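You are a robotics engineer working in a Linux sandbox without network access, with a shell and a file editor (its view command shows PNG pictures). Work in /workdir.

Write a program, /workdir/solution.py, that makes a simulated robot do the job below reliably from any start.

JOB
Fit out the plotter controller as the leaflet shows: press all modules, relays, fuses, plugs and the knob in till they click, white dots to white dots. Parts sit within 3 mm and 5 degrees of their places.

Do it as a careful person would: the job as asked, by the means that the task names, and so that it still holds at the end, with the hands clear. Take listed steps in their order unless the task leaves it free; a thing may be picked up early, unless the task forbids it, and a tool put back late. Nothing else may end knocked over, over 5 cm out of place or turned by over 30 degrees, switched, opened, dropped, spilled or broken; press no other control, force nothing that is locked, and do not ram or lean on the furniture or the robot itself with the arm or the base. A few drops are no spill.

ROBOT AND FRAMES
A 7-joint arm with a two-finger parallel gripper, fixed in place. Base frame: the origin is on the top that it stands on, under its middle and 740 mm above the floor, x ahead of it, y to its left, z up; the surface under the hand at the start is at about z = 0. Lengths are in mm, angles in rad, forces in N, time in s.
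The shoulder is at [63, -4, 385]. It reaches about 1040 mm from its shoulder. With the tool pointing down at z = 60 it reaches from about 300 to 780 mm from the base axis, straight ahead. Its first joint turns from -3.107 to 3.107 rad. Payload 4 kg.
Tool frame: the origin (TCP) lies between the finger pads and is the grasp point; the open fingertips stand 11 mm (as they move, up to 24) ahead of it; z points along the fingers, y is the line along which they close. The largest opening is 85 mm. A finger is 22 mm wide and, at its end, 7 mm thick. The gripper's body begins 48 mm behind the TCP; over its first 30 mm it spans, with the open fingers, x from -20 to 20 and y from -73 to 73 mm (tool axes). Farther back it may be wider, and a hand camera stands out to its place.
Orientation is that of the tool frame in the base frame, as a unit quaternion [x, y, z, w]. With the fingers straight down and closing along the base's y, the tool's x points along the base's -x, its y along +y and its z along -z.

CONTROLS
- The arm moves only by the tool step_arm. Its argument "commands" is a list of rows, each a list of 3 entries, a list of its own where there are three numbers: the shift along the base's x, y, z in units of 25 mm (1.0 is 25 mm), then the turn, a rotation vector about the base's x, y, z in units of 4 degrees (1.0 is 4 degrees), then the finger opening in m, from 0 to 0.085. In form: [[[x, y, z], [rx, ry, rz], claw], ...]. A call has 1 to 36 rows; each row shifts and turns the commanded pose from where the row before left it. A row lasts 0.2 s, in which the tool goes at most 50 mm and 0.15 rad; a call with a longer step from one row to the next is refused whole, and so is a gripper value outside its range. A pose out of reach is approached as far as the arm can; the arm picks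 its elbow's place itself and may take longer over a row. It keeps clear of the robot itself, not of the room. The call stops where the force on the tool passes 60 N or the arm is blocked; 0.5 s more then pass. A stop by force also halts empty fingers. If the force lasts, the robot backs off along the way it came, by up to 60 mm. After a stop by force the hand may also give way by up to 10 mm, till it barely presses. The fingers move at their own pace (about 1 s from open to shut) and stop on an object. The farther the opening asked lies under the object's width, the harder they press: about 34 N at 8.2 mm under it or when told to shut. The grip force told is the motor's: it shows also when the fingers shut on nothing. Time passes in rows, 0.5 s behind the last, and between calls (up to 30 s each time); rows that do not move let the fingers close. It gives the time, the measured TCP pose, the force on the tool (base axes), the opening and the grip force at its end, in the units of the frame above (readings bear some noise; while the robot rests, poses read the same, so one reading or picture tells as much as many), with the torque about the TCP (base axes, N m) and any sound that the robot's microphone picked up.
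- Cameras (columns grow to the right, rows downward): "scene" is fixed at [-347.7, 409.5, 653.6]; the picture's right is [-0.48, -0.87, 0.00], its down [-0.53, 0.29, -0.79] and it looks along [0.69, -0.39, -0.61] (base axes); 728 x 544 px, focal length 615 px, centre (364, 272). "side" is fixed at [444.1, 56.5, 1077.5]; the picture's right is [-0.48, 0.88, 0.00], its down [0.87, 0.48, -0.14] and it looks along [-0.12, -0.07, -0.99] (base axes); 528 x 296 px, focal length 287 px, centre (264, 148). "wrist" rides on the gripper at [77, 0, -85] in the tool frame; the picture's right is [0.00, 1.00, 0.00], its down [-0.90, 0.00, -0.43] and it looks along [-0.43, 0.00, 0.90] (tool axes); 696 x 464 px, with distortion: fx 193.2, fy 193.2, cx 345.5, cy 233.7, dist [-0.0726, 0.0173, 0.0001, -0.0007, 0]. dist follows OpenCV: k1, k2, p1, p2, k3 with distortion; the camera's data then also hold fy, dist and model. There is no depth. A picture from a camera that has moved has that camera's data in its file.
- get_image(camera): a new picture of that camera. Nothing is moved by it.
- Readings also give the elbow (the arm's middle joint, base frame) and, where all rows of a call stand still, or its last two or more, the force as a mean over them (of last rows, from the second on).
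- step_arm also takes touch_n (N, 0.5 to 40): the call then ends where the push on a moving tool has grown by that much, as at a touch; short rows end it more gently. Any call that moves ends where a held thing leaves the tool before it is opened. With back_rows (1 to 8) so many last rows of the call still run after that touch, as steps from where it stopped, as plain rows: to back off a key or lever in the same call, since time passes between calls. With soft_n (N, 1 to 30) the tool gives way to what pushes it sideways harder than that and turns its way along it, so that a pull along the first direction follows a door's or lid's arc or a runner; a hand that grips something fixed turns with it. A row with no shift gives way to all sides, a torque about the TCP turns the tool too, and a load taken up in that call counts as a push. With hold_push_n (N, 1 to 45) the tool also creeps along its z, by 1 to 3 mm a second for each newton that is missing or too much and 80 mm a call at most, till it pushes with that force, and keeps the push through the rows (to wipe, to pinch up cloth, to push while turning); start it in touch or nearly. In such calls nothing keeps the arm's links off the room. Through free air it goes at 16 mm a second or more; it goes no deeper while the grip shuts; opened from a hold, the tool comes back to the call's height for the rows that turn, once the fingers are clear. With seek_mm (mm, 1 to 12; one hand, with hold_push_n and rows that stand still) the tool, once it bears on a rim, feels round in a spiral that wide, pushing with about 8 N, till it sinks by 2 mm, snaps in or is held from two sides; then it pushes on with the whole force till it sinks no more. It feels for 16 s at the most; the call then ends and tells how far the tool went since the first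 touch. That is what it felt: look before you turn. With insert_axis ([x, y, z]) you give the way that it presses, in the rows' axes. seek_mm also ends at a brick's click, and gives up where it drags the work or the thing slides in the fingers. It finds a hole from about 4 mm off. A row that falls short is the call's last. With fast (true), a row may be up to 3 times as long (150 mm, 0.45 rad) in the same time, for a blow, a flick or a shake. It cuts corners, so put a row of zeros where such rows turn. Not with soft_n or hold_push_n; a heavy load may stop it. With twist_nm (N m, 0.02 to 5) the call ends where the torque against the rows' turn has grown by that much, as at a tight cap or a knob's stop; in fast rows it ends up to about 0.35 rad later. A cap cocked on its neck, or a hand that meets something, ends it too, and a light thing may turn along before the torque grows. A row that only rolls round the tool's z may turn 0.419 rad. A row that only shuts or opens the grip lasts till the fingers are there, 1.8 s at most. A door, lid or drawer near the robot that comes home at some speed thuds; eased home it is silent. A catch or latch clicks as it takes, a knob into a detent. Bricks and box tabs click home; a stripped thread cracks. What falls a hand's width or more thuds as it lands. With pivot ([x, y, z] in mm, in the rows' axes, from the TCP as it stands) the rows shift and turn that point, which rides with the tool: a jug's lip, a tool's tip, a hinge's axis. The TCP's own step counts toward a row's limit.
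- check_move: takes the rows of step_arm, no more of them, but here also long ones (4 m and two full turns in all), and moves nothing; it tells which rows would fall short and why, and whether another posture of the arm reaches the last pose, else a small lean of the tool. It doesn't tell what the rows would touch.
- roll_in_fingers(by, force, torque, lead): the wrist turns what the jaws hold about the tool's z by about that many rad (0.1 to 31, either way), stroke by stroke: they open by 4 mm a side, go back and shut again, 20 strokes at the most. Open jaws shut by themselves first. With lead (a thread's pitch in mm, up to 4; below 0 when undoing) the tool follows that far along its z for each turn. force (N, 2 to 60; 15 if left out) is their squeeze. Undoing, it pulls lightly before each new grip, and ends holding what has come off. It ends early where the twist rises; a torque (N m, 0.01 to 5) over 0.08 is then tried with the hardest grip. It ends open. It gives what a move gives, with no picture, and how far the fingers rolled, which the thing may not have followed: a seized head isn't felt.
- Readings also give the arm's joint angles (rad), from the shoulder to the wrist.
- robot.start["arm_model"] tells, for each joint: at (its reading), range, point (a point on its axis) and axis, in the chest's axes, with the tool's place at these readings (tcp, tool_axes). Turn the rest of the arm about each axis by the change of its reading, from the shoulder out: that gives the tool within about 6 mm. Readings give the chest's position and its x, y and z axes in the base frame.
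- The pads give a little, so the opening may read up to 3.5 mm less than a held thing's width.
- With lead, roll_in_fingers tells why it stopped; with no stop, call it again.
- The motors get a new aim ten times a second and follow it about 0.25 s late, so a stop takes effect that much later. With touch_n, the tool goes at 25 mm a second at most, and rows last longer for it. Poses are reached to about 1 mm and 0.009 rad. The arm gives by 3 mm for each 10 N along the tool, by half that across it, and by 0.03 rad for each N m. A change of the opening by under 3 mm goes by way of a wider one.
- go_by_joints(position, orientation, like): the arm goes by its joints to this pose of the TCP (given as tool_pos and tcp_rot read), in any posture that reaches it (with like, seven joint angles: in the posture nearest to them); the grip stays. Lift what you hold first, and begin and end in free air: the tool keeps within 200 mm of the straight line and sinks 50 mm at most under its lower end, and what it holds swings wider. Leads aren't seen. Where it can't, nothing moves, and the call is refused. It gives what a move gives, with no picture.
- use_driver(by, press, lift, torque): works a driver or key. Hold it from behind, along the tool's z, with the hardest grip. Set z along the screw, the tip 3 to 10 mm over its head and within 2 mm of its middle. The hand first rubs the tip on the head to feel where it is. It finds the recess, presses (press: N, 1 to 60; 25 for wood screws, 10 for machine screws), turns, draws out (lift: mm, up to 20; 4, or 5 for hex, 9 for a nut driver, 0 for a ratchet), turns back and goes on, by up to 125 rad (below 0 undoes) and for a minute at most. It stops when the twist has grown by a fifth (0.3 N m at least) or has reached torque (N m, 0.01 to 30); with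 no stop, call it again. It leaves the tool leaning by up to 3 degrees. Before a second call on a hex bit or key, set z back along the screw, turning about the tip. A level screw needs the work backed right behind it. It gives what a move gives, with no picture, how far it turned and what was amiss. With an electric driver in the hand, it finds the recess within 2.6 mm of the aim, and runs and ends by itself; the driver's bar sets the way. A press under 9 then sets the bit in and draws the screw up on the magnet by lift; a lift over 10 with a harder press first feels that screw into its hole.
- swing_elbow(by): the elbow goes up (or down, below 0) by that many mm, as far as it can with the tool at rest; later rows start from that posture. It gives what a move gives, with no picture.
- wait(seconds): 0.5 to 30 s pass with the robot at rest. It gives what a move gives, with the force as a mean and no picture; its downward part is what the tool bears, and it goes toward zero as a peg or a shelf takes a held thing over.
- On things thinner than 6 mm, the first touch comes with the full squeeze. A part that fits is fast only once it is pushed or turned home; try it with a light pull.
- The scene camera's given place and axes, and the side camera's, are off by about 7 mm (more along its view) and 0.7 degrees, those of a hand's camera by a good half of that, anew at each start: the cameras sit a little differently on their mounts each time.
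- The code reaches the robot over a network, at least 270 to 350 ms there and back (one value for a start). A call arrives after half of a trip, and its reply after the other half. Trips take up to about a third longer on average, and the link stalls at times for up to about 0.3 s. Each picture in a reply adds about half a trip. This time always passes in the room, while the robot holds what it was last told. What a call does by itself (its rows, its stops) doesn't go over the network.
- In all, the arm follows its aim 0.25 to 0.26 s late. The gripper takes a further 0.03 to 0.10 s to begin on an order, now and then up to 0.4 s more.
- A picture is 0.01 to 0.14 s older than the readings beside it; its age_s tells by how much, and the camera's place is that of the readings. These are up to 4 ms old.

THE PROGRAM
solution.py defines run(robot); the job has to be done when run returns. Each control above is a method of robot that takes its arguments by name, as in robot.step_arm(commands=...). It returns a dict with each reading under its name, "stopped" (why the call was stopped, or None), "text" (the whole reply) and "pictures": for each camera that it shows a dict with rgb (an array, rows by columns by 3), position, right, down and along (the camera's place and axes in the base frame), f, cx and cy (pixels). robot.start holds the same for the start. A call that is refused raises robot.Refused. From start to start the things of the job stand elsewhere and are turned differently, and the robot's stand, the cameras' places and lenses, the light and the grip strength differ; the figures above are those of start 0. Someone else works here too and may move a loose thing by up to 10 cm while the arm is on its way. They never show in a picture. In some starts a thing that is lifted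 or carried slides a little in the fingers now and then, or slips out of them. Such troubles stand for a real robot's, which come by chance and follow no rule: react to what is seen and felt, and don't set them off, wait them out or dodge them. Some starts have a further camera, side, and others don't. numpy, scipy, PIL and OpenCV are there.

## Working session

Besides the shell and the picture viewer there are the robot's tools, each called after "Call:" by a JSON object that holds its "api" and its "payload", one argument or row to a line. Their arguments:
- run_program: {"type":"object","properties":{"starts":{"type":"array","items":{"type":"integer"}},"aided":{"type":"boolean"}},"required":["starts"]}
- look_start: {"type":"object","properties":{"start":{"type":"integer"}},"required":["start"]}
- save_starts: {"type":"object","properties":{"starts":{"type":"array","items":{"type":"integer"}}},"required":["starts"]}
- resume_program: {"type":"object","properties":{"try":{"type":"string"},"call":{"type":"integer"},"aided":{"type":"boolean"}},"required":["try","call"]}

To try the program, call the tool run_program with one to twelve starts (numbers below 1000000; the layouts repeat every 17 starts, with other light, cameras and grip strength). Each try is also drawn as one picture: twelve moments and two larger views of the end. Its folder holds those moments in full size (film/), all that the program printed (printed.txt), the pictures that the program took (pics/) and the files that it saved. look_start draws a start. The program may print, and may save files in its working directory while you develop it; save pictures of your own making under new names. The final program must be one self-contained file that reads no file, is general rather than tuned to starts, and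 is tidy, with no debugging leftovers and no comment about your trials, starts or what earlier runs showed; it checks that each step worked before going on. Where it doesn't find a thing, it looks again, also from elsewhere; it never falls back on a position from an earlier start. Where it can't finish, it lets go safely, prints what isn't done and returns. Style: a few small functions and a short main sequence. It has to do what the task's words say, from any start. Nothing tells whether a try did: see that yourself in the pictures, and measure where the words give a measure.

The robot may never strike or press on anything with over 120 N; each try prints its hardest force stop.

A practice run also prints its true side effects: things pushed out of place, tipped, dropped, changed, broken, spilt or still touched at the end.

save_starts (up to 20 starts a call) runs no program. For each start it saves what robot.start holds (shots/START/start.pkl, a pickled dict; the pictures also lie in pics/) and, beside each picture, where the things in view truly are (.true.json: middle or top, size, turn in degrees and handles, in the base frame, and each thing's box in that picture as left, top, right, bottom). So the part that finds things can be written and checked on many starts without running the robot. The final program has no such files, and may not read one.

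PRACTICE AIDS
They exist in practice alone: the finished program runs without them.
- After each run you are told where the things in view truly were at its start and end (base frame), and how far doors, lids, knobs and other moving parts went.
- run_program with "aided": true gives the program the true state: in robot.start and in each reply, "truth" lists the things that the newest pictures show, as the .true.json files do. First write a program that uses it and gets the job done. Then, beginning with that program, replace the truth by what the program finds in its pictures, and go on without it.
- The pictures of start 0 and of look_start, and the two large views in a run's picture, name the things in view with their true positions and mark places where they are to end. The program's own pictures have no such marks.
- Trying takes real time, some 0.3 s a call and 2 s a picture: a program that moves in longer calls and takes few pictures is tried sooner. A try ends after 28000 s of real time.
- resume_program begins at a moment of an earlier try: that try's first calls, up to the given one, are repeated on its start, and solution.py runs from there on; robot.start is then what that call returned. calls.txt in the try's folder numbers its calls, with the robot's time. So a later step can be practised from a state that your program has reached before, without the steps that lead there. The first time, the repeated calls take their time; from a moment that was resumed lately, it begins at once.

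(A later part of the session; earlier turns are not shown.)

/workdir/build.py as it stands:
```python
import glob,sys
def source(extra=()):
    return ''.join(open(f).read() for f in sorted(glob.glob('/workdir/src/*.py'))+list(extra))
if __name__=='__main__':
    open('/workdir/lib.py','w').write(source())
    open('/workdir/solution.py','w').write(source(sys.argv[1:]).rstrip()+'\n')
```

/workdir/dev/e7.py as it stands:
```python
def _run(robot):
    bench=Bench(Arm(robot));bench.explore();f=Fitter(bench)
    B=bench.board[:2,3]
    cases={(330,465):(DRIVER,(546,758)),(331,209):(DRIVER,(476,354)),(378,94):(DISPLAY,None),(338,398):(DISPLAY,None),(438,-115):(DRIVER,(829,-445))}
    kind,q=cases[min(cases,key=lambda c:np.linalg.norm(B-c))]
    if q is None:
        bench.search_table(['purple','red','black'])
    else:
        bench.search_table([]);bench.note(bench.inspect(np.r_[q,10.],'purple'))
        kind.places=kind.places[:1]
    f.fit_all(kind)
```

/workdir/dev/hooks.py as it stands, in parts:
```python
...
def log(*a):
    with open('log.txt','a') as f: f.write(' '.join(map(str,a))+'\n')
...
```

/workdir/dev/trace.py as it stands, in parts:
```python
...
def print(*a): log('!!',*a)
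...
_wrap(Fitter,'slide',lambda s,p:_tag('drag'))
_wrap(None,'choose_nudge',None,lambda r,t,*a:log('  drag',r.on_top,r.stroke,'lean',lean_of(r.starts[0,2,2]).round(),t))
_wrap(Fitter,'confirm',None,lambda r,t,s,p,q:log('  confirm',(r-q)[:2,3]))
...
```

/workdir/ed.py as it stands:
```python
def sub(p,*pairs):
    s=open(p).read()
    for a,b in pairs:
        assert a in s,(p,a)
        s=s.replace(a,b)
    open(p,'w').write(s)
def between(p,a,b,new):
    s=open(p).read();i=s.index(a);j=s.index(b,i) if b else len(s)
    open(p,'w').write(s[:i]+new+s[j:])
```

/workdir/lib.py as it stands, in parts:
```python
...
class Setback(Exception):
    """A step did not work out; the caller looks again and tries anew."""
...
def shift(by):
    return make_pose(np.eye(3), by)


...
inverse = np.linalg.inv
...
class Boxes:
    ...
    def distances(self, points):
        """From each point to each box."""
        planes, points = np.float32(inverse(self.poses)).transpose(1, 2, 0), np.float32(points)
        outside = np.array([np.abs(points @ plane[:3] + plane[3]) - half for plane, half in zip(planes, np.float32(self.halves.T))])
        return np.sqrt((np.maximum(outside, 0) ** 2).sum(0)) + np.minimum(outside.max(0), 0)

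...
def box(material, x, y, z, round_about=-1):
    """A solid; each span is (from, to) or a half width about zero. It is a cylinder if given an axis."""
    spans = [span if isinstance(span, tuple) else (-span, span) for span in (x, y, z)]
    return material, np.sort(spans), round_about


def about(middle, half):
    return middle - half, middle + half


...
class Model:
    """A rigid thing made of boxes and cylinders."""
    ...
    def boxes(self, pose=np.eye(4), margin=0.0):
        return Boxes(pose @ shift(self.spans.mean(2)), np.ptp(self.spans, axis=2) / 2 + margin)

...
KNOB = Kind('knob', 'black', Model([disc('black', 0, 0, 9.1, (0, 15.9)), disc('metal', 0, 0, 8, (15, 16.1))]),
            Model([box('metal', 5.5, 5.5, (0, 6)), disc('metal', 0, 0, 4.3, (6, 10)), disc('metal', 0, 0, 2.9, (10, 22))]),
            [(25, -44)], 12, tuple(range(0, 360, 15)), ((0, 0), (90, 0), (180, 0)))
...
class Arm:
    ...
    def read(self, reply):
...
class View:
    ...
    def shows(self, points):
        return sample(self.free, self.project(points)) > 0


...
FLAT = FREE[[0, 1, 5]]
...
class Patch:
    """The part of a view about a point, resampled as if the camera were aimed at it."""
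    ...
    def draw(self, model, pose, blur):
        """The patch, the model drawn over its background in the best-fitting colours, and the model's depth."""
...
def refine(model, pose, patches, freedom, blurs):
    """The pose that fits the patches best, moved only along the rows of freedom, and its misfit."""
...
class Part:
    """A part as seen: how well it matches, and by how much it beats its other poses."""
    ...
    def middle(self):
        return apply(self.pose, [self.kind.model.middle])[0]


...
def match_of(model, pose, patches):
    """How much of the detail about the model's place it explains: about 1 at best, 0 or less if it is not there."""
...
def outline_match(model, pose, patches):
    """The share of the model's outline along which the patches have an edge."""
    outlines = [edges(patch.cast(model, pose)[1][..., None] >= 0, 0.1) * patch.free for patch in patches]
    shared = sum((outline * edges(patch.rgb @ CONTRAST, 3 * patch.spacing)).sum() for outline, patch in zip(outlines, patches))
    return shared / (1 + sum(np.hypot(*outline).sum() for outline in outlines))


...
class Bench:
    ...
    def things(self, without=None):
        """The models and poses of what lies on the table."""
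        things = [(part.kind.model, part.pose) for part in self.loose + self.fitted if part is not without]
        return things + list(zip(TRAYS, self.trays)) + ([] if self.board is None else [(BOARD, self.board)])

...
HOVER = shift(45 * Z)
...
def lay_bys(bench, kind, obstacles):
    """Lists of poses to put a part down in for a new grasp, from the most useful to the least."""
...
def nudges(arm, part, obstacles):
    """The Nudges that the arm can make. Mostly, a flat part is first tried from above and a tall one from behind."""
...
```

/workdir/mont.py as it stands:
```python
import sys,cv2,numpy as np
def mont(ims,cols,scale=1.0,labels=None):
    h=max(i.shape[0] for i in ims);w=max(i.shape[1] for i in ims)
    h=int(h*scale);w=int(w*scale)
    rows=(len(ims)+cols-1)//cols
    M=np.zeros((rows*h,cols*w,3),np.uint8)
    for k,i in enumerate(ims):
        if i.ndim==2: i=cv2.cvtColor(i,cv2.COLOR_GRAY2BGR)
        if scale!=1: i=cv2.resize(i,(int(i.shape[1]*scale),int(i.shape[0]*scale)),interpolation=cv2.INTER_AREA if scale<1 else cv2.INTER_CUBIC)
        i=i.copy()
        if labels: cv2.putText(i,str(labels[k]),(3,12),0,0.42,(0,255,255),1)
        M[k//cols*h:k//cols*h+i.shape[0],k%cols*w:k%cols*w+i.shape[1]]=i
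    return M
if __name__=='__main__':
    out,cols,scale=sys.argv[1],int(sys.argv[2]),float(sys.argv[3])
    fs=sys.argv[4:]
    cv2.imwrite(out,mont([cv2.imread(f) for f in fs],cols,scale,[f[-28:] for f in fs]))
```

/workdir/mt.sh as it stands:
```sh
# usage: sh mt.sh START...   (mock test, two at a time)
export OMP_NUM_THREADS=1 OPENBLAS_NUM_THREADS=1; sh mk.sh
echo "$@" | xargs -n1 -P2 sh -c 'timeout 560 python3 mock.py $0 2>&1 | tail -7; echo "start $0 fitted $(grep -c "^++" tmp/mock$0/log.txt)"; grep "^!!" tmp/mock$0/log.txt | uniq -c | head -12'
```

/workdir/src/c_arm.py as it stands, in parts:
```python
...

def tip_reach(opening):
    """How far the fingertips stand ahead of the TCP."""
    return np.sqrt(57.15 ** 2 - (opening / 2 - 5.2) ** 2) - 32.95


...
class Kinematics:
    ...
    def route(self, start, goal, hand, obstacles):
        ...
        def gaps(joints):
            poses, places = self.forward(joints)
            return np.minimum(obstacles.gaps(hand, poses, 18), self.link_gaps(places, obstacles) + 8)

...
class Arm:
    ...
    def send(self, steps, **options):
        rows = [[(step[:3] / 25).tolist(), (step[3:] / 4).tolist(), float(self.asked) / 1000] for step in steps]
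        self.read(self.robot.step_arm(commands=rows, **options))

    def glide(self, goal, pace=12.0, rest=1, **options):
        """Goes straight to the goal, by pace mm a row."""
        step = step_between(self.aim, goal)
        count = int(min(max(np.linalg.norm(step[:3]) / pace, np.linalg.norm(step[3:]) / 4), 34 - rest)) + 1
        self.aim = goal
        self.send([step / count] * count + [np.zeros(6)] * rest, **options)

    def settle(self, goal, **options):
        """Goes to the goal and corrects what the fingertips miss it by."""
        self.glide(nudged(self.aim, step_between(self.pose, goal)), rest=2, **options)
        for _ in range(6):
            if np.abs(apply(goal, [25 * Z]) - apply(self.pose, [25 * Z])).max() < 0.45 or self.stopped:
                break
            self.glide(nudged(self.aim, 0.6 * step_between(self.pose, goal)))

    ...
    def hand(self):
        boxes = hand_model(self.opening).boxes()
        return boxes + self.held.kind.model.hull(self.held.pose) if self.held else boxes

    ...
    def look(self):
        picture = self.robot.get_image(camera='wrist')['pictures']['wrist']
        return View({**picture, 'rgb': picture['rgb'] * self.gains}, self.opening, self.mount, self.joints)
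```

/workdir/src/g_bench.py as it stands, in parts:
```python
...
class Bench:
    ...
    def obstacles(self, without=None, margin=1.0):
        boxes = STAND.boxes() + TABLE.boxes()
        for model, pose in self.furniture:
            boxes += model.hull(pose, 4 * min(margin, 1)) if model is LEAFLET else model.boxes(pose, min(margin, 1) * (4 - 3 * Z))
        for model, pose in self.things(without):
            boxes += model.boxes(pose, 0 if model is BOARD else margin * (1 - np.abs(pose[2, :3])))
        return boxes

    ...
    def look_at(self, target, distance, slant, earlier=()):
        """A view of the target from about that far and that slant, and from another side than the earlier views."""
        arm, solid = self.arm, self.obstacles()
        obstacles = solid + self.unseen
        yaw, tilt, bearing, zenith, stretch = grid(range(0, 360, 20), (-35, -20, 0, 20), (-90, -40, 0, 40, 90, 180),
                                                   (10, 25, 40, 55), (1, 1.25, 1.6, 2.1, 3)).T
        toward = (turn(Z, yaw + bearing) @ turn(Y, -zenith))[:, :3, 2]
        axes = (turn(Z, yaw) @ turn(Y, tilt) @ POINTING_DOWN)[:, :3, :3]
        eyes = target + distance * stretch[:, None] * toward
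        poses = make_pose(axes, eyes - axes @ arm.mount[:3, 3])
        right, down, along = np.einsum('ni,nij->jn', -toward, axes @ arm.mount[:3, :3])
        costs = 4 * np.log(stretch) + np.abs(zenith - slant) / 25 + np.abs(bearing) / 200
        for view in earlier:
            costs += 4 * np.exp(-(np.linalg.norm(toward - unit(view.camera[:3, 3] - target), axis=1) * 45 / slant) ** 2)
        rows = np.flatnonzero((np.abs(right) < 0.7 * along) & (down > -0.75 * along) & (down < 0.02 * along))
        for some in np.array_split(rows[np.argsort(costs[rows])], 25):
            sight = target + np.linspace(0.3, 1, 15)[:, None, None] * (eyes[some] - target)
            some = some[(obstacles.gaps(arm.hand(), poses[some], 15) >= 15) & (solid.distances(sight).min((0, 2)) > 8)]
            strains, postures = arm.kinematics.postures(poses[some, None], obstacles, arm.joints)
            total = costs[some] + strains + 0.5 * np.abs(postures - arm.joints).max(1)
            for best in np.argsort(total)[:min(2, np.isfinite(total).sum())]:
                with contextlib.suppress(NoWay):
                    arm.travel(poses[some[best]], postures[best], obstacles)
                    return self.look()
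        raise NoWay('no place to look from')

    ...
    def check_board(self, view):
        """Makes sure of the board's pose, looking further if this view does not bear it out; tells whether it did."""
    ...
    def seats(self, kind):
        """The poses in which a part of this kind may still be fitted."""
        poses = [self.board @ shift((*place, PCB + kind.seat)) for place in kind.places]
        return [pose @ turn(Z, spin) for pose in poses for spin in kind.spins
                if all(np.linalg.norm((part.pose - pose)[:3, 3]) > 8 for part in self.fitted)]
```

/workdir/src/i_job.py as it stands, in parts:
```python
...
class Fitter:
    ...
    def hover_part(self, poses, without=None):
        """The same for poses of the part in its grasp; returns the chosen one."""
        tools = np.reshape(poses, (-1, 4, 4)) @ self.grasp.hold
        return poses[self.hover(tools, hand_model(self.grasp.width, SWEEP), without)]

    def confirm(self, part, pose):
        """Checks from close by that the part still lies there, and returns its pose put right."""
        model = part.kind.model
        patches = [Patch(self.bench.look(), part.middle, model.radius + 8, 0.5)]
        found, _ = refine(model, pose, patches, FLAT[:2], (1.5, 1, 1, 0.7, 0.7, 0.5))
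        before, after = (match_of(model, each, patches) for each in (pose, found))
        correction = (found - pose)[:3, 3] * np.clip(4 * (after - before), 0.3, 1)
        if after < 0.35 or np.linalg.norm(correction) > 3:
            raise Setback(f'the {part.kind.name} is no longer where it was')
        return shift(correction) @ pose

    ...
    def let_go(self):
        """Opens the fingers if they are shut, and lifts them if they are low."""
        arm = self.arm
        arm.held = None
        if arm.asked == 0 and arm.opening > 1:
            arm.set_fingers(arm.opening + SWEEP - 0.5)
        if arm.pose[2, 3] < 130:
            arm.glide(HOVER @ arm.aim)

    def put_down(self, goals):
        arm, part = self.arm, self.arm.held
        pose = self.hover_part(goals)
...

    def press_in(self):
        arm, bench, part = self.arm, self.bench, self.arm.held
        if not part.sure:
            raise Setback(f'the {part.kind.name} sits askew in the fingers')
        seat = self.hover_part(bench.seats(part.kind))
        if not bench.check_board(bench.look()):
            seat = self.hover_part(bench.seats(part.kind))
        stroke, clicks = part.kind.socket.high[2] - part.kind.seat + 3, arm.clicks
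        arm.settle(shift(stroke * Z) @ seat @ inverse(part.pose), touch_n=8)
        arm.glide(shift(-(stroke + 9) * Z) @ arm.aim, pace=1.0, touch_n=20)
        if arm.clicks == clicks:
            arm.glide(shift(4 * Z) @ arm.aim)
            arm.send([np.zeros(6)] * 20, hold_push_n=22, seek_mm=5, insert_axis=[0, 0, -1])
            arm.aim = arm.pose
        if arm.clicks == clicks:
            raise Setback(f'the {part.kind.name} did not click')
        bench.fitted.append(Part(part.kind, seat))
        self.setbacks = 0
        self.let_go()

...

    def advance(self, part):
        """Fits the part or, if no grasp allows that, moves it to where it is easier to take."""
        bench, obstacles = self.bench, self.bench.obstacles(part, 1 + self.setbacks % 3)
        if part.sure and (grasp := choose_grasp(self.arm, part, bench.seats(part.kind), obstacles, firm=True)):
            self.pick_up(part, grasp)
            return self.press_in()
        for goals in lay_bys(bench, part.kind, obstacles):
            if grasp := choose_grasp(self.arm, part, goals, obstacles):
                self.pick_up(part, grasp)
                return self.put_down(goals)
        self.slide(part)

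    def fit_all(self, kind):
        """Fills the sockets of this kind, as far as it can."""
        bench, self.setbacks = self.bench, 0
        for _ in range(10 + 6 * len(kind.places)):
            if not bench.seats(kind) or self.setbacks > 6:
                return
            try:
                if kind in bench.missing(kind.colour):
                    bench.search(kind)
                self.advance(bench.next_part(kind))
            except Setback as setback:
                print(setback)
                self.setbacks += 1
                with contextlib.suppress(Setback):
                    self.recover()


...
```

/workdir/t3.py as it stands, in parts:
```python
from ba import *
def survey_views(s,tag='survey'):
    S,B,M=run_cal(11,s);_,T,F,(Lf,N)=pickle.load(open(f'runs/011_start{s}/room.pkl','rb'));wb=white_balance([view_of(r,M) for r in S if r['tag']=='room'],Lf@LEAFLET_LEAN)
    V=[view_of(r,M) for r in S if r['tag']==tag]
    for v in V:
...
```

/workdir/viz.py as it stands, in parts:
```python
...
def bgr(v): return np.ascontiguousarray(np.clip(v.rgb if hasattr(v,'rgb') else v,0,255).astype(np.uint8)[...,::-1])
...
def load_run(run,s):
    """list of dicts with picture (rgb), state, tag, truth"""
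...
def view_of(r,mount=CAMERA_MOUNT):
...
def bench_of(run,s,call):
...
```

```bash
cd /workdir && export OMP_NUM_THREADS=1 OPENBLAS_NUM_THREADS=1; sed -i 's/r.on_top,r.stroke/(apply(r.starts[0],[24*Z])[0]-a[1].middle*(1,1,0)).round(),r.stroke/' dev/trace.py; python3 build.py dev/hooks.py dev/trace.py dev/e7.py; (timeout 200 python3 mock.py 13 2>&1 | tail -5; grep -e '^!!' -e '^  drag' -e '^++' tmp/mock13/log.txt | head -5) & (timeout 200 python3 mock.py 11 2>&1 | tail -5; grep -e '^!!' -e '^==' -e '^++' tmp/mock11/log.txt | head -5); wait
```

```text
11 robot time 161 cpu 53 
== driver [476.  354.   10.9] yaw 159.0 up [-0.  0. -1.] m 0.94 lead 5.3
== driver [223.5 407.   16.5] yaw 150.0 up [ 0.99  0.   -0.14] m 1.00 lead 9.0
++ fitted driver
13 robot time 252 cpu 70 
  drag [ 7. 11. 32.] [-99.63 -57.52   0.  ] lean 53.0 1.6
++ fitted driver
```

Call:
{"api": "run_program", "payload": {
  "starts": [13,30,47,11,0,4],
  "aided": true
}}

```text
start 13: the program ran to its end; ended at 526 s after 171 calls; force stops 0; side effects: none; picture: runs/018_start13/film.png
truly, at the start (base frame, mm): controller main board middle [348.0, 458.0, 21.0], turned -89.0 degrees; purple driver module middle [91.0, 600.0, 11.0], turned -137.0 degrees; purple driver module middle [546.0, 758.0, 11.0], turned 133.0 degrees; purple driver module middle [170.0, 780.0, 11.0], turned -83.0 degrees; purple driver module middle [348.0, 625.0, 20.0], turned -152.0 degrees; green motor plug middle [360.0, 44.0, 11.0], turned 117.0 degrees; green motor plug middle [511.0, 142.0, 11.0], turned 15.0 degrees; green motor plug middle [218.0, 316.0, 11.0], turned -27.0 degrees; green motor plug middle [219.0, 192.0, 20.0], turned 75.0 degrees; red blade fuse middle [338.0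, 281.0, 12.0], turned 18.0 degrees; yellow blade fuse middle [249.0, 246.0, 13.0], turned 76.0 degrees; blue relay middle [230.0, 536.0, 11.0], turned -20.0 degrees; blue relay middle [169.0, 524.0, 11.0], turned 90.0 degrees; red processor module middle [229.0, 623.0, 18.0], turned 62.0 degrees; grey display module middle [296.0, 637.0, 17.0], turned 26.0 degrees; black menu knob middle [201.0, 702.0, 17.0], turned -49.0 degrees
truly, at the end (base frame, mm): controller main board middle [348.0, 458.0, 21.0], turned -89.0 degrees; purple driver module middle [91.0, 600.0, 11.0], turned -137.0 degrees; purple driver module middle [358.0, 538.0, 33.0], turned -89.0 degrees; purple driver module middle [170.0, 780.0, 11.0], turned -83.0 degrees; purple driver module middle [348.0, 625.0, 20.0], turned -152.0 degrees; green motor plug middle [360.0, 44.0, 11.0], turned 117.0 degrees; green motor plug middle [511.0, 142.0, 11.0], turned 15.0 degrees; green motor plug middle [218.0, 316.0, 11.0], turned -27.0 degrees; green motor plug middle [219.0, 192.0, 20.0], turned 75.0 degrees; red blade fuse middle [338.0, 281.0, 12.0], turned 18.0 degrees; yellow blade fuse middle [249.0, 246.0, 13.0], turned 76.0 degrees; blue relay middle [230.0, 536.0, 11.0], turned -20.0 degrees; blue relay middle [169.0, 524.0, 11.0], turned 90.0 degrees; red processor module middle [229.0, 623.0, 18.0], turned 62.0 degrees; grey display module middle [296.0, 637.0, 17.0], turned 26.0 degrees; black menu knob middle [201.0, 702.0, 17.0], turned -49.0 degrees

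start 30: the program ran to its end; ended at 679 s after 208 calls; force stops 0; side effects: none; picture: runs/018_start30/film.png
truly, at the start (base frame, mm): controller main board middle [348.0, 458.0, 21.0], turned -89.0 degrees; purple driver module middle [91.0, 600.0, 11.0], turned -137.0 degrees; purple driver module middle [546.0, 758.0, 11.0], turned 133.0 degrees; purple driver module middle [170.0, 780.0, 11.0], turned -83.0 degrees; purple driver module middle [348.0, 625.0, 20.0], turned -152.0 degrees; green motor plug middle [360.0, 44.0, 11.0], turned 117.0 degrees; green motor plug middle [511.0, 142.0, 11.0], turned 15.0 degrees; green motor plug middle [218.0, 316.0, 11.0], turned -27.0 degrees; green motor plug middle [219.0, 192.0, 20.0], turned 75.0 degrees; orange power plug middle [540.0, 221.0, 11.0], turned 150.0 degrees; red blade fuse middle [338.0, 281.0, 12.0], turned 18.0 degrees; yellow blade fuse middle [249.0, 246.0, 13.0], turned 76.0 degrees; blue relay middle [230.0, 536.0, 11.0], turned -20.0 degrees; blue relay middle [169.0, 524.0, 11.0], turned 90.0 degrees; red processor module middle [229.0, 623.0, 18.0], turned 62.0 degrees; grey display module middle [296.0, 637.0, 17.0], turned 26.0 degrees
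truly, at the end (base frame, mm): controller main board middle [348.0, 458.0, 21.0], turned -89.0 degrees; purple driver module middle [91.0, 600.0, 11.0], turned -137.0 degrees; purple driver module middle [475.0, 716.0, 10.0], turned 144.0 degrees; purple driver module middle [170.0, 780.0, 11.0], turned -83.0 degrees; purple driver module middle [358.0, 538.0, 33.0], turned -89.0 degrees; green motor plug middle [360.0, 44.0, 11.0], turned 117.0 degrees; green motor plug middle [511.0, 142.0, 11.0], turned 15.0 degrees; green motor plug middle [218.0, 316.0, 11.0], turned -27.0 degrees; green motor plug middle [219.0, 192.0, 20.0], turned 75.0 degrees; red blade fuse middle [338.0, 281.0, 12.0], turned 18.0 degrees; yellow blade fuse middle [249.0, 246.0, 13.0], turned 76.0 degrees; blue relay middle [230.0, 536.0, 11.0], turned -20.0 degrees; blue relay middle [169.0, 524.0, 11.0], turned 90.0 degrees; red processor module middle [230.0, 625.0, 18.0], turned 63.0 degrees; grey display module middle [297.0, 640.0, 17.0], turned 27.0 degrees; black menu knob middle [201.0, 703.0, 17.0], turned -48.0 degrees

start 47: the program ran to its end; ended at 447 s after 149 calls; force stops 0; side effects: none; picture: runs/018_start47/film.png
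truly, at the start (base frame, mm): controller main board middle [348.0, 458.0, 21.0], turned -89.0 degrees; purple driver module middle [91.0, 600.0, 11.0], turned -137.0 degrees; purple driver module middle [546.0, 758.0, 11.0], turned 133.0 degrees; purple driver module middle [170.0, 780.0, 11.0], turned -83.0 degrees; purple driver module middle [348.0, 625.0, 20.0], turned -152.0 degrees; green motor plug middle [360.0, 44.0, 11.0], turned 117.0 degrees; green motor plug middle [511.0, 142.0, 11.0], turned 15.0 degrees; green motor plug middle [218.0, 316.0, 11.0], turned -27.0 degrees; green motor plug middle [219.0, 192.0, 20.0], turned 75.0 degrees; orange power plug middle [540.0, 221.0, 11.0], turned 150.0 degrees; red blade fuse middle [338.0, 281.0, 12.0], turned 18.0 degrees; yellow blade fuse middle [249.0, 246.0, 13.0], turned 76.0 degrees; blue relay middle [230.0, 536.0, 11.0], turned -20.0 degrees; blue relay middle [169.0, 524.0, 11.0], turned 90.0 degrees; red processor module middle [229.0, 623.0, 18.0], turned 62.0 degrees; grey display module middle [296.0, 637.0, 17.0], turned 26.0 degrees
truly, at the end (base frame, mm): controller main board middle [348.0, 458.0, 21.0], turned -89.0 degrees; purple driver module middle [91.0, 600.0, 11.0], turned -137.0 degrees; purple driver module middle [358.0, 538.0, 33.0], turned -90.0 degrees; purple driver module middle [170.0, 780.0, 11.0], turned -83.0 degrees; purple driver module middle [348.0, 625.0, 20.0], turned -152.0 degrees; green motor plug middle [511.0, 142.0, 11.0], turned 15.0 degrees; green motor plug middle [218.0, 316.0, 11.0], turned -27.0 degrees; green motor plug middle [219.0, 192.0, 20.0], turned 75.0 degrees; red blade fuse middle [338.0, 281.0, 12.0], turned 18.0 degrees; yellow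 blade fuse middle [249.0, 246.0, 13.0], turned 76.0 degrees; blue relay middle [230.0, 536.0, 11.0], turned -20.0 degrees; blue relay middle [169.0, 524.0, 11.0], turned 90.0 degrees; red processor module middle [229.0, 623.0, 18.0], turned 62.0 degrees; grey display module middle [296.0, 637.0, 17.0], turned 26.0 degrees; black menu knob middle [201.0, 702.0, 17.0], turned -49.0 degrees; plotter controller leaflet middle [559.0, 476.0, 133.0], turned -91.0 degrees

start 11: the program ran to its end; ended at 302 s after 109 calls; force stops 0; side effects: none; picture: runs/018_start11/film.png
truly, at the start (base frame, mm): controller main board middle [330.0, 211.0, 21.0], turned 6.0 degrees; purple driver module middle [403.0, 517.0, 20.0], turned 77.0 degrees; purple driver module middle [298.0, 462.0, 20.0], turned 130.0 degrees; purple driver module middle [476.0, 354.0, 11.0], turned 159.0 degrees; purple driver module middle [237.0, 494.0, 20.0], turned -108.0 degrees; green motor plug middle [354.0, -204.0, 6.0], turned -94.0 degrees; green motor plug middle [246.0, -171.0, 20.0], turned -111.0 degrees; green motor plug middle [171.0, -4.0, 11.0], turned 83.0 degrees; green motor plug middle [271.0, -107.0, 20.0], turned -164.0 degrees; orange power plug middle [331.0, -88.0, 20.0], turned 165.0 degrees; red blade fuse middle [412.0, -195.0, 3.0], turned 168.0 degrees; yellow blade fuse middle [206.0, -237.0, 3.0], turned -177.0 degrees; blue relay middle [138.0, 261.0, 11.0], turned 3.0 degrees; blue relay middle [283.0, -192.0, 10.0], turned -9.0 degrees; red processor module middle [20.0, 442.0, 9.0], turned 119.0 degrees; grey display module middle [334.0, 402.0, 17.0], turned 151.0 degrees
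truly, at the end (base frame, mm): controller main board middle [330.0, 211.0, 21.0], turned 6.0 degrees; purple driver module middle [403.0, 517.0, 20.0], turned 77.0 degrees; purple driver module middle [298.0, 462.0, 20.0], turned 130.0 degrees; purple driver module middle [215.0, 410.0, 17.0], turned 120.0 degrees; purple driver module middle [249.0, 213.0, 33.0], turned 6.0 degrees; green motor plug middle [354.0, -204.0, 6.0], turned -94.0 degrees; green motor plug middle [246.0, -171.0, 20.0], turned -111.0 degrees; green motor plug middle [171.0, -4.0, 11.0], turned 83.0 degrees; green motor plug middle [271.0, -107.0, 20.0], turned -164.0 degrees; orange power plug middle [331.0, -88.0, 20.0], turned 165.0 degrees; blue relay middle [138.0, 261.0, 11.0], turned 3.0 degrees; blue relay middle [283.0, -192.0, 10.0], turned -9.0 degrees; red processor module middle [20.0, 442.0, 9.0], turned 119.0 degrees; grey display module middle [334.0, 402.0, 17.0], turned 151.0 degrees; black menu knob middle [464.0, 464.0, 8.0], turned -139.0 degrees; plotter controller parts board middle [305.0, 460.0, 6.0], turned -90.0 degrees

start 0: the program ran to its end; ended at 391 s after 143 calls; force stops 0; side effects: none; picture: runs/018_start0/film.png
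truly, at the start (base frame, mm): controller main board middle [378.0, 95.0, 21.0], turned -45.0 degrees; purple driver module middle [285.0, 339.0, 11.0], turned -96.0 degrees; purple driver module middle [327.0, 254.0, 20.0], turned 57.0 degrees; purple driver module middle [309.0, -55.0, 11.0], turned -1.0 degrees; purple driver module middle [403.0, 233.0, 11.0], turned 6.0 degrees; green motor plug middle [254.0, -12.0, 11.0], turned -122.0 degrees; green motor plug middle [470.0, -83.0, 20.0], turned 125.0 degrees; green motor plug middle [444.0, -25.0, 6.0], turned -118.0 degrees; green motor plug middle [426.0, -147.0, 20.0], turned -123.0 degrees; orange power plug middle [423.0, -203.0, 8.0], turned -145.0 degrees; red blade fuse middle [562.0, -2.0, 13.0], turned 57.0 degrees; yellow blade fuse middle [585.0, -83.0, 12.0], turned 17.0 degrees; blue relay middle [689.0, 39.0, 11.0], turned 132.0 degrees; blue relay middle [684.0, -179.0, 11.0], turned 168.0 degrees; red processor module middle [207.0, 154.0, 18.0], turned 77.0 degrees; grey display module middle [54.0, 307.0, 13.0], turned 3.0 degrees
truly, at the end (base frame, mm): controller main board middle [378.0, 95.0, 21.0], turned -45.0 degrees; purple driver module middle [285.0, 339.0, 11.0], turned -96.0 degrees; purple driver module middle [327.0, 254.0, 20.0], turned 57.0 degrees; purple driver module middle [309.0, -55.0, 11.0], turned -1.0 degrees; purple driver module middle [403.0, 233.0, 11.0], turned 6.0 degrees; green motor plug middle [254.0, -12.0, 11.0], turned -122.0 degrees; green motor plug middle [470.0, -83.0, 20.0], turned 125.0 degrees; green motor plug middle [444.0, -25.0, 6.0], turned -118.0 degrees; green motor plug middle [426.0, -147.0, 20.0], turned -123.0 degrees; orange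 power plug middle [423.0, -203.0, 8.0], turned -145.0 degrees; red blade fuse middle [562.0, -2.0, 13.0], turned 57.0 degrees; yellow blade fuse middle [585.0, -83.0, 12.0], turned 17.0 degrees; blue relay middle [689.0, 39.0, 11.0], turned 132.0 degrees; blue relay middle [684.0, -179.0, 11.0], turned 168.0 degrees; red processor module middle [207.0, 154.0, 18.0], turned 77.0 degrees; grey display module middle [336.0, 79.0, 31.0], turned -45.0 degrees

start 4: the program crashed; ended at 110 s after 39 calls; force stops 0; side effects: none; picture: runs/018_start4/film.png
truly, at the start (base frame, mm): controller main board middle [439.0, -115.0, 21.0], turned 99.0 degrees; purple driver module middle [829.0, -445.0, 11.0], turned -151.0 degrees; purple driver module middle [672.0, -96.0, 11.0], turned -126.0 degrees; purple driver module middle [381.0, -322.0, 11.0], turned -91.0 degrees; purple driver module middle [700.0, -204.0, 20.0], turned 97.0 degrees; green motor plug middle [246.0, -244.0, 20.0], turned 69.0 degrees; green motor plug middle [50.0, -272.0, 6.0], turned 118.0 degrees; green motor plug middle [81.0, -408.0, 6.0], turned 17.0 degrees; green motor plug middle [35.0, -207.0, 6.0], turned -93.0 degrees; orange power plug middle [581.0, -255.0, 11.0], turned 56.0 degrees; red blade fuse middle [129.0, -397.0, 3.0], turned 93.0 degrees; yellow blade fuse middle [345.0, -373.0, 3.0], turned 117.0 degrees; blue relay middle [440.0, -371.0, 11.0], turned 13.0 degrees; blue relay middle [207.0, -485.0, 11.0], turned 137.0 degrees; red processor module middle [649.0, -165.0, 18.0], turned 75.0 degrees; grey display module middle [795.0, -183.0, 17.0], turned 24.0 degrees
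truly, at the end (base frame, mm): controller main board middle [439.0, -115.0, 21.0], turned 99.0 degrees; purple driver module middle [829.0, -445.0, 11.0], turned -151.0 degrees; purple driver module middle [672.0, -96.0, 11.0], turned -126.0 degrees; purple driver module middle [381.0, -322.0, 11.0], turned -91.0 degrees; purple driver module middle [700.0, -204.0, 20.0], turned 97.0 degrees; green motor plug middle [246.0, -244.0, 20.0], turned 69.0 degrees; green motor plug middle [50.0, -272.0, 6.0], turned 118.0 degrees; green motor plug middle [81.0, -408.0, 6.0], turned 17.0 degrees; green motor plug middle [35.0, -207.0, 6.0], turned -93.0 degrees; orange power plug middle [581.0, -255.0, 11.0], turned 56.0 degrees; red blade fuse middle [129.0, -397.0, 3.0], turned 93.0 degrees; yellow blade fuse middle [345.0, -373.0, 3.0], turned 117.0 degrees; blue relay middle [440.0, -371.0, 11.0], turned 13.0 degrees; blue relay middle [207.0, -485.0, 11.0], turned 137.0 degrees; red processor module middle [649.0, -165.0, 18.0], turned 75.0 degrees; grey display module middle [795.0, -183.0, 17.0], turned 24.0 degrees
Traceback (most recent call last):
  File "solution.py", line 1607, in run
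    try: _run(Spy(robot))
         ~~~~^^^^^^^^^^^^
  File "solution.py", line 1618, in _run
    bench.search_table([]);bench.note(bench.inspect(np.r_[q,10.],'purple'))
    ~~~~~~~~~~~~~~~~~~^^^^
  File "solution.py", line 1570, in g
    t=_time.process_time();r=f(*a,**k)
                             ~^^^^^^^^
  File "solution.py", line 1152, in search_table
    views = self.look_over(apply(self.frame, SURVEY + np.random.uniform(-50, 50, 3) * (1, 1, 0)), 250, 15)
  File "solution.py", line 1028, in look_over
    views.append(self.look_at(target, distance, slant, views if vary else ()))
                 ~~~~~~~~~~~~^^^^^^^^^^^^^^^^^^^^^^^^^^^^^^^^^^^^^^^^^^^^^^^^
  File "solution.py", line 1019, in look_at
    arm.travel(poses[some[best]], postures[best], obstacles)
    ~~~~~~~~~~^^^^^^^^^^^^^^^^^^^^^^^^^^^^^^^^^^^^^^^^^^^^^^
  File "solution.py", line 533, in travel
    raise Setback('the arm met something on its way')
<run_path>.Setback: the arm met something on its way
```

```bash
cd /workdir; grep -B7 CRASH runs/018_start4/log.txt | cut -c1-220; for s in 13 30 47 11 0; do echo "--- $s"; grep -e '^!!' -e '^==' -e '^  drag' -e '^++' -e '^  grasp' runs/018_start$s/log.txt | grep -v None | cut -c1-140; done
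```

```text
    #33 go_b t91/153 dq 0.01 q [-0.56  0.53  0.01  2.22 -0.32  0.97 -0.21]  -> [250.8, -26.2, 201.6] F [1.0, -0.2, 0.6] w 85.3 0.0
    #34 shot 16 survey
    #35 go_b t93/156 dq 0.00 q [-0.56  0.43  0.02  2.19 -0.3   1.1  -0.25]  -> [249.9, -25.9, 241.4] F [0.2, 0.4, -0.1] w 85.3 0.1
    #36 go_b t97/158 dq 0.02 q [-0.9   0.58  1.26  2.31 -0.18  1.33  0.43]  -> [26.5, -82.6, 284.6] F [-0.1, 0.2, -0.7] w 85.3 0.0
    #37 go_by_joints REFUSED it found no way there; nothing moved {'position': array([ 34.66, -23.49, 341.99]), 'like': array([-1.22,  0.78,  2.55,  2.42, -0.08,  1.56,  1.16]), 'orientation': array([-0.17,  0.97,  0.03,
    #38 step t106/164 d [ 7.92 59.   57.29] g85.0 {'touch_n': 10} -> [10.8, -30.1, 326.9] F [0.3, -0.4, 0.9] w 85.3 0.1 stops so far: 1 stopped in row 31: the arm was blocked (arm near the robot's body); the commanded po
    #39 go_b t110/166 dq 0.01 q [-0.89  0.59  1.27  2.31 -0.19  1.33  0.44]  -> [26.9, -82.5, 284.4] F [-0.9, 0.6, 0.0] w 85.3 0.1 stops so far: 1
CRASH Traceback (most recent call last):
--- 13
== driver [546.7 758.5  10.9] yaw 133.5 up [-0. -0.  1.] m 0.50 lead 11.1
  grasp False 1 ('12.0', array([-0.  , -0.38, -0.92]), array([-0.  ,  2.23, 15.4 ])) 0.1
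  drag [ 4. 13. 31.] [-94.43 -54.52   0.  ] lean 51.0 1.6
== driver [527.8 738.3  10.9] yaw 143.0 up [0. 0. 1.] m 0.57 lead 8.6
  grasp False 1 ('12.0', array([-0.  , -0.5 , -0.87]), array([ 0.  ,  2.5 , 16.05])) 0.0
  drag [28.  1. 15.] [-62.65  22.8    0.  ] lean 51.0 1.0
== driver [461.7 757.8  10.9] yaw 140.5 up [ 0. -0.  1.] m 0.72 lead 11.4
  grasp True 1 ('12.0', array([-0.  , -0.5 , -0.87]), array([-0.  , -1.66, 16.84])) 0.0
!! the driver is no longer where it was
== driver [462.  758.   10.9] yaw 141.1 up [-0. -0.  1.] m 0.58 lead 11.7
  grasp True 1 ('12.0', array([-0.  , -0.5 , -0.87]), array([-0.  , -1.66, 16.84])) 0.0
!! the driver is no longer where it was
== driver [461.6 757.9  10.9] yaw 141.3 up [0. 0. 1.] m 0.64 lead 11.3
  grasp True 1 ('12.0', array([-0.  , -0.5 , -0.87]), array([-0.  , -1.66, 16.84])) 0.0
++ fitted driver
--- 30
== driver [545.5 757.4  10.9] yaw 133.3 up [ 0. -0.  1.] m 0.47 lead 10.6
  grasp False 1 ('12.0', array([-0.  , -0.71, -0.71]), array([-0.  , -5.63, 19.23])) 0.1
  drag [ 11. -14.  27.] [-21.84  46.83   0.  ] lean 61.0 1.0
== driver [530.  800.2  10.9] yaw 105.1 up [-0.  0.  1.] m 0.60 lead 9.9
  grasp False 1 ('12.0', array([-0.  , -0.61, -0.79]), array([ 0.  ,  3.35, 17.16])) 0.1
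  drag [17. 30. 18.] [-58.89 -84.1    0.  ] lean 56.0 0.8
== driver [535.3 777.   10.9] yaw 123.6 up [0. 0. 1.] m 0.62 lead 10.1
  grasp False 1 ('12.0', array([-0.  , -0.79, -0.61]), array([-0.  , -1.71, 20.38])) 0.1
  drag [ -2. -16.  19.] [ 0.   27.67  0.  ] lean 61.0 1.6
== driver [543.1 783.7  10.9] yaw 118.1 up [-0. -0.  1.] m 0.72 lead 8.2
  grasp False 1 ('12.0', array([-0.  , -0.38, -0.92]), array([-0.  ,  2.23, 15.4 ])) 0.0
  drag [ 2. 14. 31.] [-87.71 -87.71   0.  ] lean 51.0 2.7
== driver [521.6 768.2  10.1] yaw 123.4 up [-0.   -0.99 -0.1 ] m 0.67 lead 4.1
  grasp False 1 ('15.0', array([ 0.  ,  0.79, -0.61]), array([-0.  , -5.43,  2.73])) 0.1
  drag [18. 30. 15.] [-74.72 -74.72   0.  ] lean 51.0 0.7
== driver [348.9 628.4  19.9] yaw -151.3 up [-0.  0.  1.] m 0.74 lead 14.0
  grasp True 1 ('12.0', array([ 0.,  0., -1.]), array([ 0.  ,  2.5 , 11.85])) 0.0
++ fitted driver
--- 47
== driver [545.6 757.8  10.9] yaw 133.4 up [-0.  0.  1.] m 0.57 lead 10.9
  grasp False 1 ('12.0', array([-0.  , -0.38, -0.92]), array([-0.  ,  2.23, 15.4 ])) 0.1
  drag [ 4. 13. 31.] [-94.43 -54.52   0.  ] lean 51.0 1.7
== driver [524.2 744.6  10.1] yaw 129.9 up [ 0.   -0.99 -0.1 ] m 0.68 lead 7.4
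  grasp False 1 ('15.0', array([ 0.  ,  0.71, -0.71]), array([-0.  , -5.66,  2.99])) 0.1
  drag [30. 16. 20.] [-59.83 -21.78   0.  ] lean 56.0 0.7
== driver [464.4 727.6  10.1] yaw 114.1 up [-0.   -0.99 -0.1 ] m 0.71 lead 8.9
  grasp False 24 ('15.0', array([ 0.  ,  0.71, -0.71]), array([-0.  , -0.49,  9.14])) 0.6
== driver [ 46.9 479.3  10.9] yaw 120.0 up [0. 0. 1.] m 1.00 lead 9.0
  grasp True 1 ('12.0', array([-0., -0., -1.]), array([-0.  ,  2.5 , 11.85])) 0.0
++ fitted driver
--- 11
== driver [475.8 354.2  10.9] yaw 158.4 up [-0.  0. -1.] m 0.57 lead 2.2
  grasp False 54 ('20.3', array([-0.79,  0.  ,  0.61]), array([-0.56,  0.  ,  9.08])) 0.4
== driver [236.9 494.2  19.9] yaw -107.4 up [ 0. -0.  1.] m 0.75 lead 11.8
  grasp True 1 ('12.0', array([-0., -0., -1.]), array([-0.  ,  2.5 , 11.85])) 0.0
++ fitted driver
--- 0
== display [ 53.9 307.   12.9] yaw 3.7 up [ 0.13 -0.33  0.93] m 0.80 lead 12.6
  grasp False 24 ('27.4', array([-0.87,  0.  , -0.5 ]), array([ 4.24,  0.  , 13.4 ])) 0.6
== display [ 446.2 -285.2    8. ] yaw -120.0 up [0. 0. 1.] m 1.00 lead 9.0
  grasp True 1 ('39.6', array([-0., -0., -1.]), array([-0.  , -0.  ,  5.35])) 0.0
++ fitted display
```

```bash
cd /workdir && export OMP_NUM_THREADS=1 OPENBLAS_NUM_THREADS=1; cat > t2.py <<'E'
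from viz import *
import re
ims=[];L=[];allm=[]
for run,s in [(18,13),(16,13),(16,2),(16,5),(16,4),(16,15),(16,11),(16,7)]:
    R={r['call']:r for r in load_run(run,s)};lines=open(f'runs/{run:03d}_start{s}/log.txt').read().split('\n')
    for i,l in enumerate(lines):
        if l.startswith('=='): q=np.array(re.findall(r'\[(.*?)\]',l)[0].split(),float)
        m=re.match(r'    #(\d+) shot \d+ pick',l)
        if m:
            c=int(m[1]);b=bench_of(run,s,c);p=min(b.loose,key=lambda p:np.linalg.norm(p.middle-q))
            v=view_of(R[c],b.arm.mount);v.rgb*=b.arm.gains;v.things+=b.things(p);M=p.kind.model
            P=[Patch(v,p.middle,M.radius+8,.5)];f,_=refine(M,p.pose,P,FLAT[:2],(1.5,1,1,.7,.7,.5))
            a=match_of(M,f,P);o=outline_match(M,f,P);allm.append((a,o,p.kind.name[:4],s))
            if 'no longer' in lines[i+1] or a<.4:
                seen,dr,_=P[0].draw(M,f,.5);ims.append(cv2.resize(bgr(np.vstack([seen,dr])*1.3),(120,240)));L.append(f'{s} {a:.2f} {o:.2f} {np.linalg.norm((f-p.pose)[:3,3]):.0f}')
cv2.imwrite('tmp/a.png',mont(ims,12,1,L));print([(round(float(a),2),round(float(o),2),n,s) for a,o,n,s in sorted(allm)[:22]])
E
python3 t2.py
```

```text
[(0.15, 0.41, 'driv', 13), (0.29, 0.58, 'driv', 13), (0.34, 0.63, 'driv', 13), (0.44, 0.73, 'rela', 13), (0.53, 0.53, 'driv', 13), (0.54, 0.36, 'driv', 4), (0.56, 0.67, 'yell', 11), (0.57, 0.47, 'moto', 13), (0.57, 0.86, 'powe', 13), (0.59, 0.5, 'driv', 5), (0.6, 0.49, 'driv', 7), (0.61, 0.7, 'rela', 7), (0.62, 0.44, 'driv', 5), (0.62, 0.6, 'driv', 15), (0.62, 0.73, 'rela', 15), (0.63, 0.84, 'proc', 15), (0.63, 0.79, 'proc', 5), (0.63, 0.69, 'rela', 7), (0.64, 0.41, 'driv', 4), (0.65, 0.68, 'moto', 13), (0.66, 0.71, 'moto', 15), (0.67, 0.66, 'rela', 11)]
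```

View /workdir/tmp/a.png

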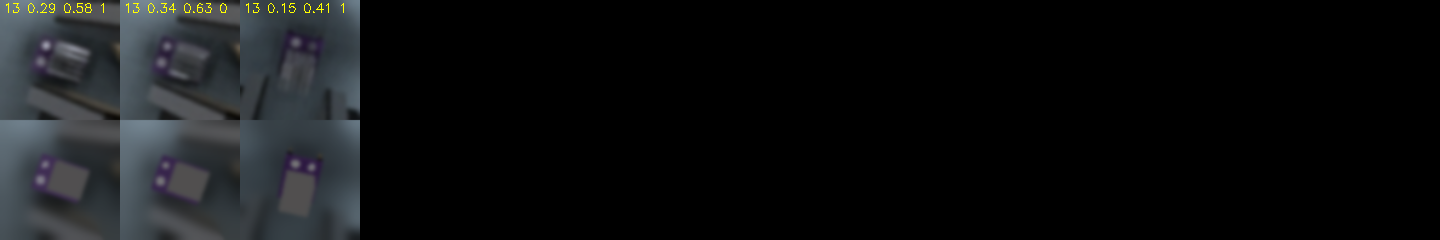

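```bash
cd /workdir && export OMP_NUM_THREADS=1 OPENBLAS_NUM_THREADS=1; sed -e "s/;M=p.kind.model/;M=p.kind.model;p.pose=shift(unit((v.camera[:3,3]-p.middle)*(1,1,0))*float(sys.argv[1]))@p.pose/" -e "s/sorted(allm)\[:22\]/sorted(allm,key=lambda e:-e[0]-e[1])[:10]/" -e "s/allm.append((a,o,/np.linalg.norm((f-p.pose)[:3,3])<3 and allm.append((a,o,/" t2.py > t3.py; python3 t3.py 35 & python3 t3.py 8; wait
```

```text
[(0.54, 0.65, 'proc', 7), (0.69, 0.48, 'disp', 4), (0.55, 0.59, 'moto', 11), (0.6, 0.53, 'moto', 7), (0.69, 0.44, 'moto', 11), (0.6, 0.52, 'moto', 15), (0.62, 0.51, 'moto', 2), (0.74, 0.37, 'disp', 13), (0.69, 0.42, 'moto', 2), (0.6, 0.48, 'powe', 11)]
[(0.44, 0.2, 'knob', 5), (0.31, 0.27, 'moto', 4), (0.42, 0.1, 'yell', 2), (0.4, 0.05, 'driv', 7), (0.36, 0.03, 'rela', 2), (0.35, 0.01, 'powe', 2), (0.23, 0.11, 'disp', 15), (0.31, 0.03, 'driv', 15), (0.23, 0.04, 'disp', 2), (0.26, -0.04, 'driv', 7)]
```

```bash
cd /workdir && export OMP_NUM_THREADS=1 OPENBLAS_NUM_THREADS=1; cat > e.py <<'E'
from ed import *
sub('src/c_arm.py',("""

def tip_reach(""","""
TRUNK = Model([box('room for the shoulder', about(60, 85), 85, (130, 480))]).boxes()


def tip_reach(""".replace("\nTRUNK","TRUNK",1)),
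("np.minimum(obstacles.gaps(hand, poses, 18)","np.minimum((obstacles + TRUNK).gaps(hand, poses, 18)"))
sub('src/g_bench.py',("some = some[(obstacles.gaps(arm.hand(), poses[some], 15) >= 15) & (solid.distances(sight).min((0, 2)) > 8)]",
"some = some[((obstacles + TRUNK).gaps(arm.hand(), poses[some], 15) >= 15) & (solid.distances(sight).min((0, 2)) > 8)]"))
sub('src/i_job.py',("if after < 0.35 or np.linalg.norm(correction) > 3:","if after + outline_match(model, found, patches) < 0.7 - 0.15 * self.setbacks or np.linalg.norm(correction) > 3:"),
("""        if arm.pose[2, 3] < 130:
            arm.glide(HOVER @ arm.aim)
""","""        if arm.pose[2, 3] < 130:
            arm.glide(above := HOVER @ arm.aim)
            if arm.stopped:
                arm.glide(above)
"""))
between('src/i_job.py','    def press_in(','    def advance(','''    def push_home(self, part, seat):
        """Pushes the held part down into its seat, and feels for the socket if it does not click."""
        arm, stroke, clicks = self.arm, part.kind.socket.high[2] - part.kind.seat + 3, self.arm.clicks
        arm.settle(shift(stroke * Z) @ seat @ inverse(part.pose), touch_n=8)
        arm.glide(shift(-(stroke + 9) * Z) @ arm.aim, pace=1.0, touch_n=20)
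        if arm.clicks == clicks:
            arm.glide(shift(4 * Z) @ arm.aim)
            arm.send([np.zeros(6)] * 20, hold_push_n=22, seek_mm=4, insert_axis=[0, 0, -1])
            arm.aim = arm.pose
        if arm.clicks == clicks and arm.stopped:
            arm.glide(shift(-9 * Z) @ arm.aim, pace=1.0, touch_n=14)

    def press_in(self):
        arm, bench, part = self.arm, self.bench, self.arm.held
        if not part.sure:
            raise Setback(f'the {part.kind.name} sits askew in the fingers')
        seat = self.hover_part(bench.seats(part.kind))
        if not bench.check_board(bench.look()):
            seat = self.hover_part(bench.seats(part.kind))
        clicks = arm.clicks
        with contextlib.suppress(Setback):
            self.push_home(part, seat)
        if arm.clicks == clicks:
            raise Setback(f'the {part.kind.name} ' + ('did not click' if arm.held else 'slipped out over its socket'))
        bench.fitted.append(Part(part.kind, seat))
        self.setbacks = 0
        self.let_go()

    def put_aside(self):
        """Puts the held part down wherever that can be done; it will be looked at anew."""
        arm, bench = self.arm, self.bench
        arm.held.match = 0
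        arm.glide(HOVER @ arm.aim)
        for goals in [*lay_bys(bench, arm.held.kind, bench.obstacles()), [self.taken_from]]:
            with contextlib.suppress(NoWay):
                return self.put_down(goals)
        arm.glide(shift(-arm.pose[2, 3] * Z) @ arm.aim, touch_n=3)
        self.let_go()

    def recover(self):
        """After a setback: gets the hand empty and clear."""
        for _ in range(4):
            self.bench.last_seen = self.arm.pose[:3, 3]
            with contextlib.suppress(Setback):
                return self.put_aside() if self.arm.held else self.let_go()

''')
sub('src/i_job.py',("""                with contextlib.suppress(Setback):
                    self.recover()
""","""                self.recover()
"""))
E
python3 e.py; sh mk.sh; cat > t2.py <<'E'
from viz import *
import re
bad=n=0
for f in glob.glob('runs/01[68]_start*/log.txt'):
    for l in open(f):
        m=re.match(r'  rec \d (\w+ ?\w*) \[.*?\] yaw (\S+) up \[(.*?)\] m (\S+) lead (\S+) \S+ TRUE (.*) \[.*\] (\S+) (\d+)',l)
        if m and m[1].split()[-1] in m[6] and m[1].split()[0] in m[6]+'motor power' and 'fuse' not in m[1] and 'knob' not in m[1]:
            n+=1;up=np.array(m[3].split(),float);dt=abs(np.degrees(np.arccos(np.clip(up[2],-1,1)))-int(m[8]));dy=abs((float(m[2])-float(m[7])+180)%360-180)
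            if dt>25 or dy>25 and abs(up[0])<.9: print(f[5:-8],m[1],m[4],m[5],round(dy),round(dt),m[8]) if float(m[5])>1.5 and m[8]!='96' else 0;bad+=1
print(n,bad)
ims=[]
for s in (15,7):
  R=load_run(16,s);b=bench_of(16,s,300);k=[p for p in b.loose if p.kind is KNOB][0]
  for r in R:
    v=view_of(r,b.arm.mount)
    if np.linalg.norm(v.camera[:3,3]-k.middle)<150 and v.shows(k.middle[None])[0] and len(ims)<(4 if s==15 else 7): ims.append(bgr(Patch(v,k.middle,15,.15).rgb*1.2))
cv2.imwrite('tmp/a.png',mont(ims,7))
E
python3 t2.py
```

```text
016_start11 display 0.16 2.1 161 24 0
279 36
```

View /workdir/tmp/a.png

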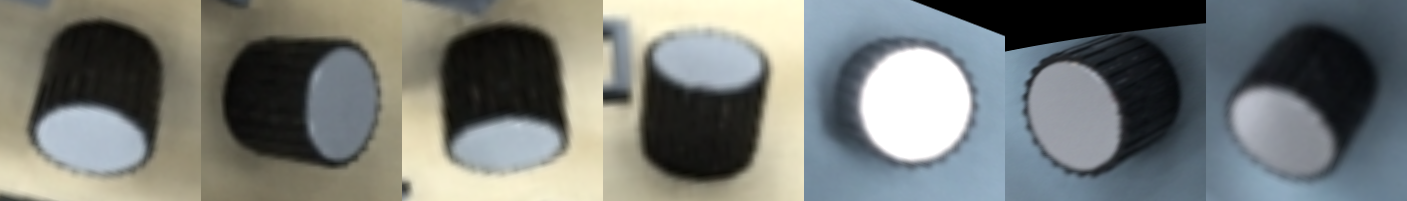

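```bash
cd /workdir
sh mt.sh 0 2
```

```text
MOCK: out of reach [-10.19   2.2    0.51   0.2    0.93  -0.  ]
MOCK: out of reach [-5.29  1.14  0.55  0.11  0.49 -0.  ]
MOCK: out of reach [-5.29  1.14  0.55  0.11  0.49 -0.  ]
MOCK: out of reach [-6.87  1.48  0.62  0.14  0.63 -0.  ]
MOCK: out of reach [-10.69   2.3    0.1    0.21   0.98  -0.  ]
0 robot time 1109 cpu 183 
start 0 fitted 16
MOCK: out of reach [-1.95 -4.81  0.36 -0.44  0.18 -0.  ]
MOCK: out of reach [-2.62 -6.47  0.21 -0.59  0.24 -0.  ]
2 robot time 1133 cpu 205 
start 2 fitted 16
```

```bash
cd /workdir && grep -n -B3 -A8 'out of reach' mock.py | head -50; grep go_b tmp/mock0/log.txt | awk '$5>0.1' | cut -c1-150 | head
```

```text
42-            why=s.contact(**o)
43-            if why: break
44-        s.q=s.K.pulled(s.q,s.P);e=step_between(s.K.forward(s.q[None])[0][0],s.P)
45:        if abs(e).max()>1: print('MOCK: out of reach',e)
46-        return s.reply(why)
47-    def get_image(s,camera):
48-        if camera=='scene': return s.start
49-        C=s.P@s.mount;rays=s.rays@C[:3,:3].T;D=np.full(len(rays),np.inf);im=np.full((len(rays),3),180.)
50-        hand=Model([('black',a,b) for n,a,b in hand_model(s.w).solids if n in('pad','knuckle')])
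51-        for m,P in [(TABLE,np.eye(4)),(BOARD2,s.B),*zip(TRAYS,s.T),(LEAFLET,s.L@LEAFLET_LEAN),(BIN,s.N),(STAND,np.eye(4)),(hand,s.P)]+[(k.model,p) for k,p in s.parts]:
52-            c=apply(P,[m.middle])[0]-C[:3,3];d2=c@c-m.radius**2;i=np.flatnonzero(rays@c>(d2**.5 if d2>0 else -1e9))
53-            d,f=m.cast((C[:3,3]-P[:3,3])@P[:3,:3],rays[i]@P[:3,:3]);k=d<D[i];D[i[k]]=d[k]
```

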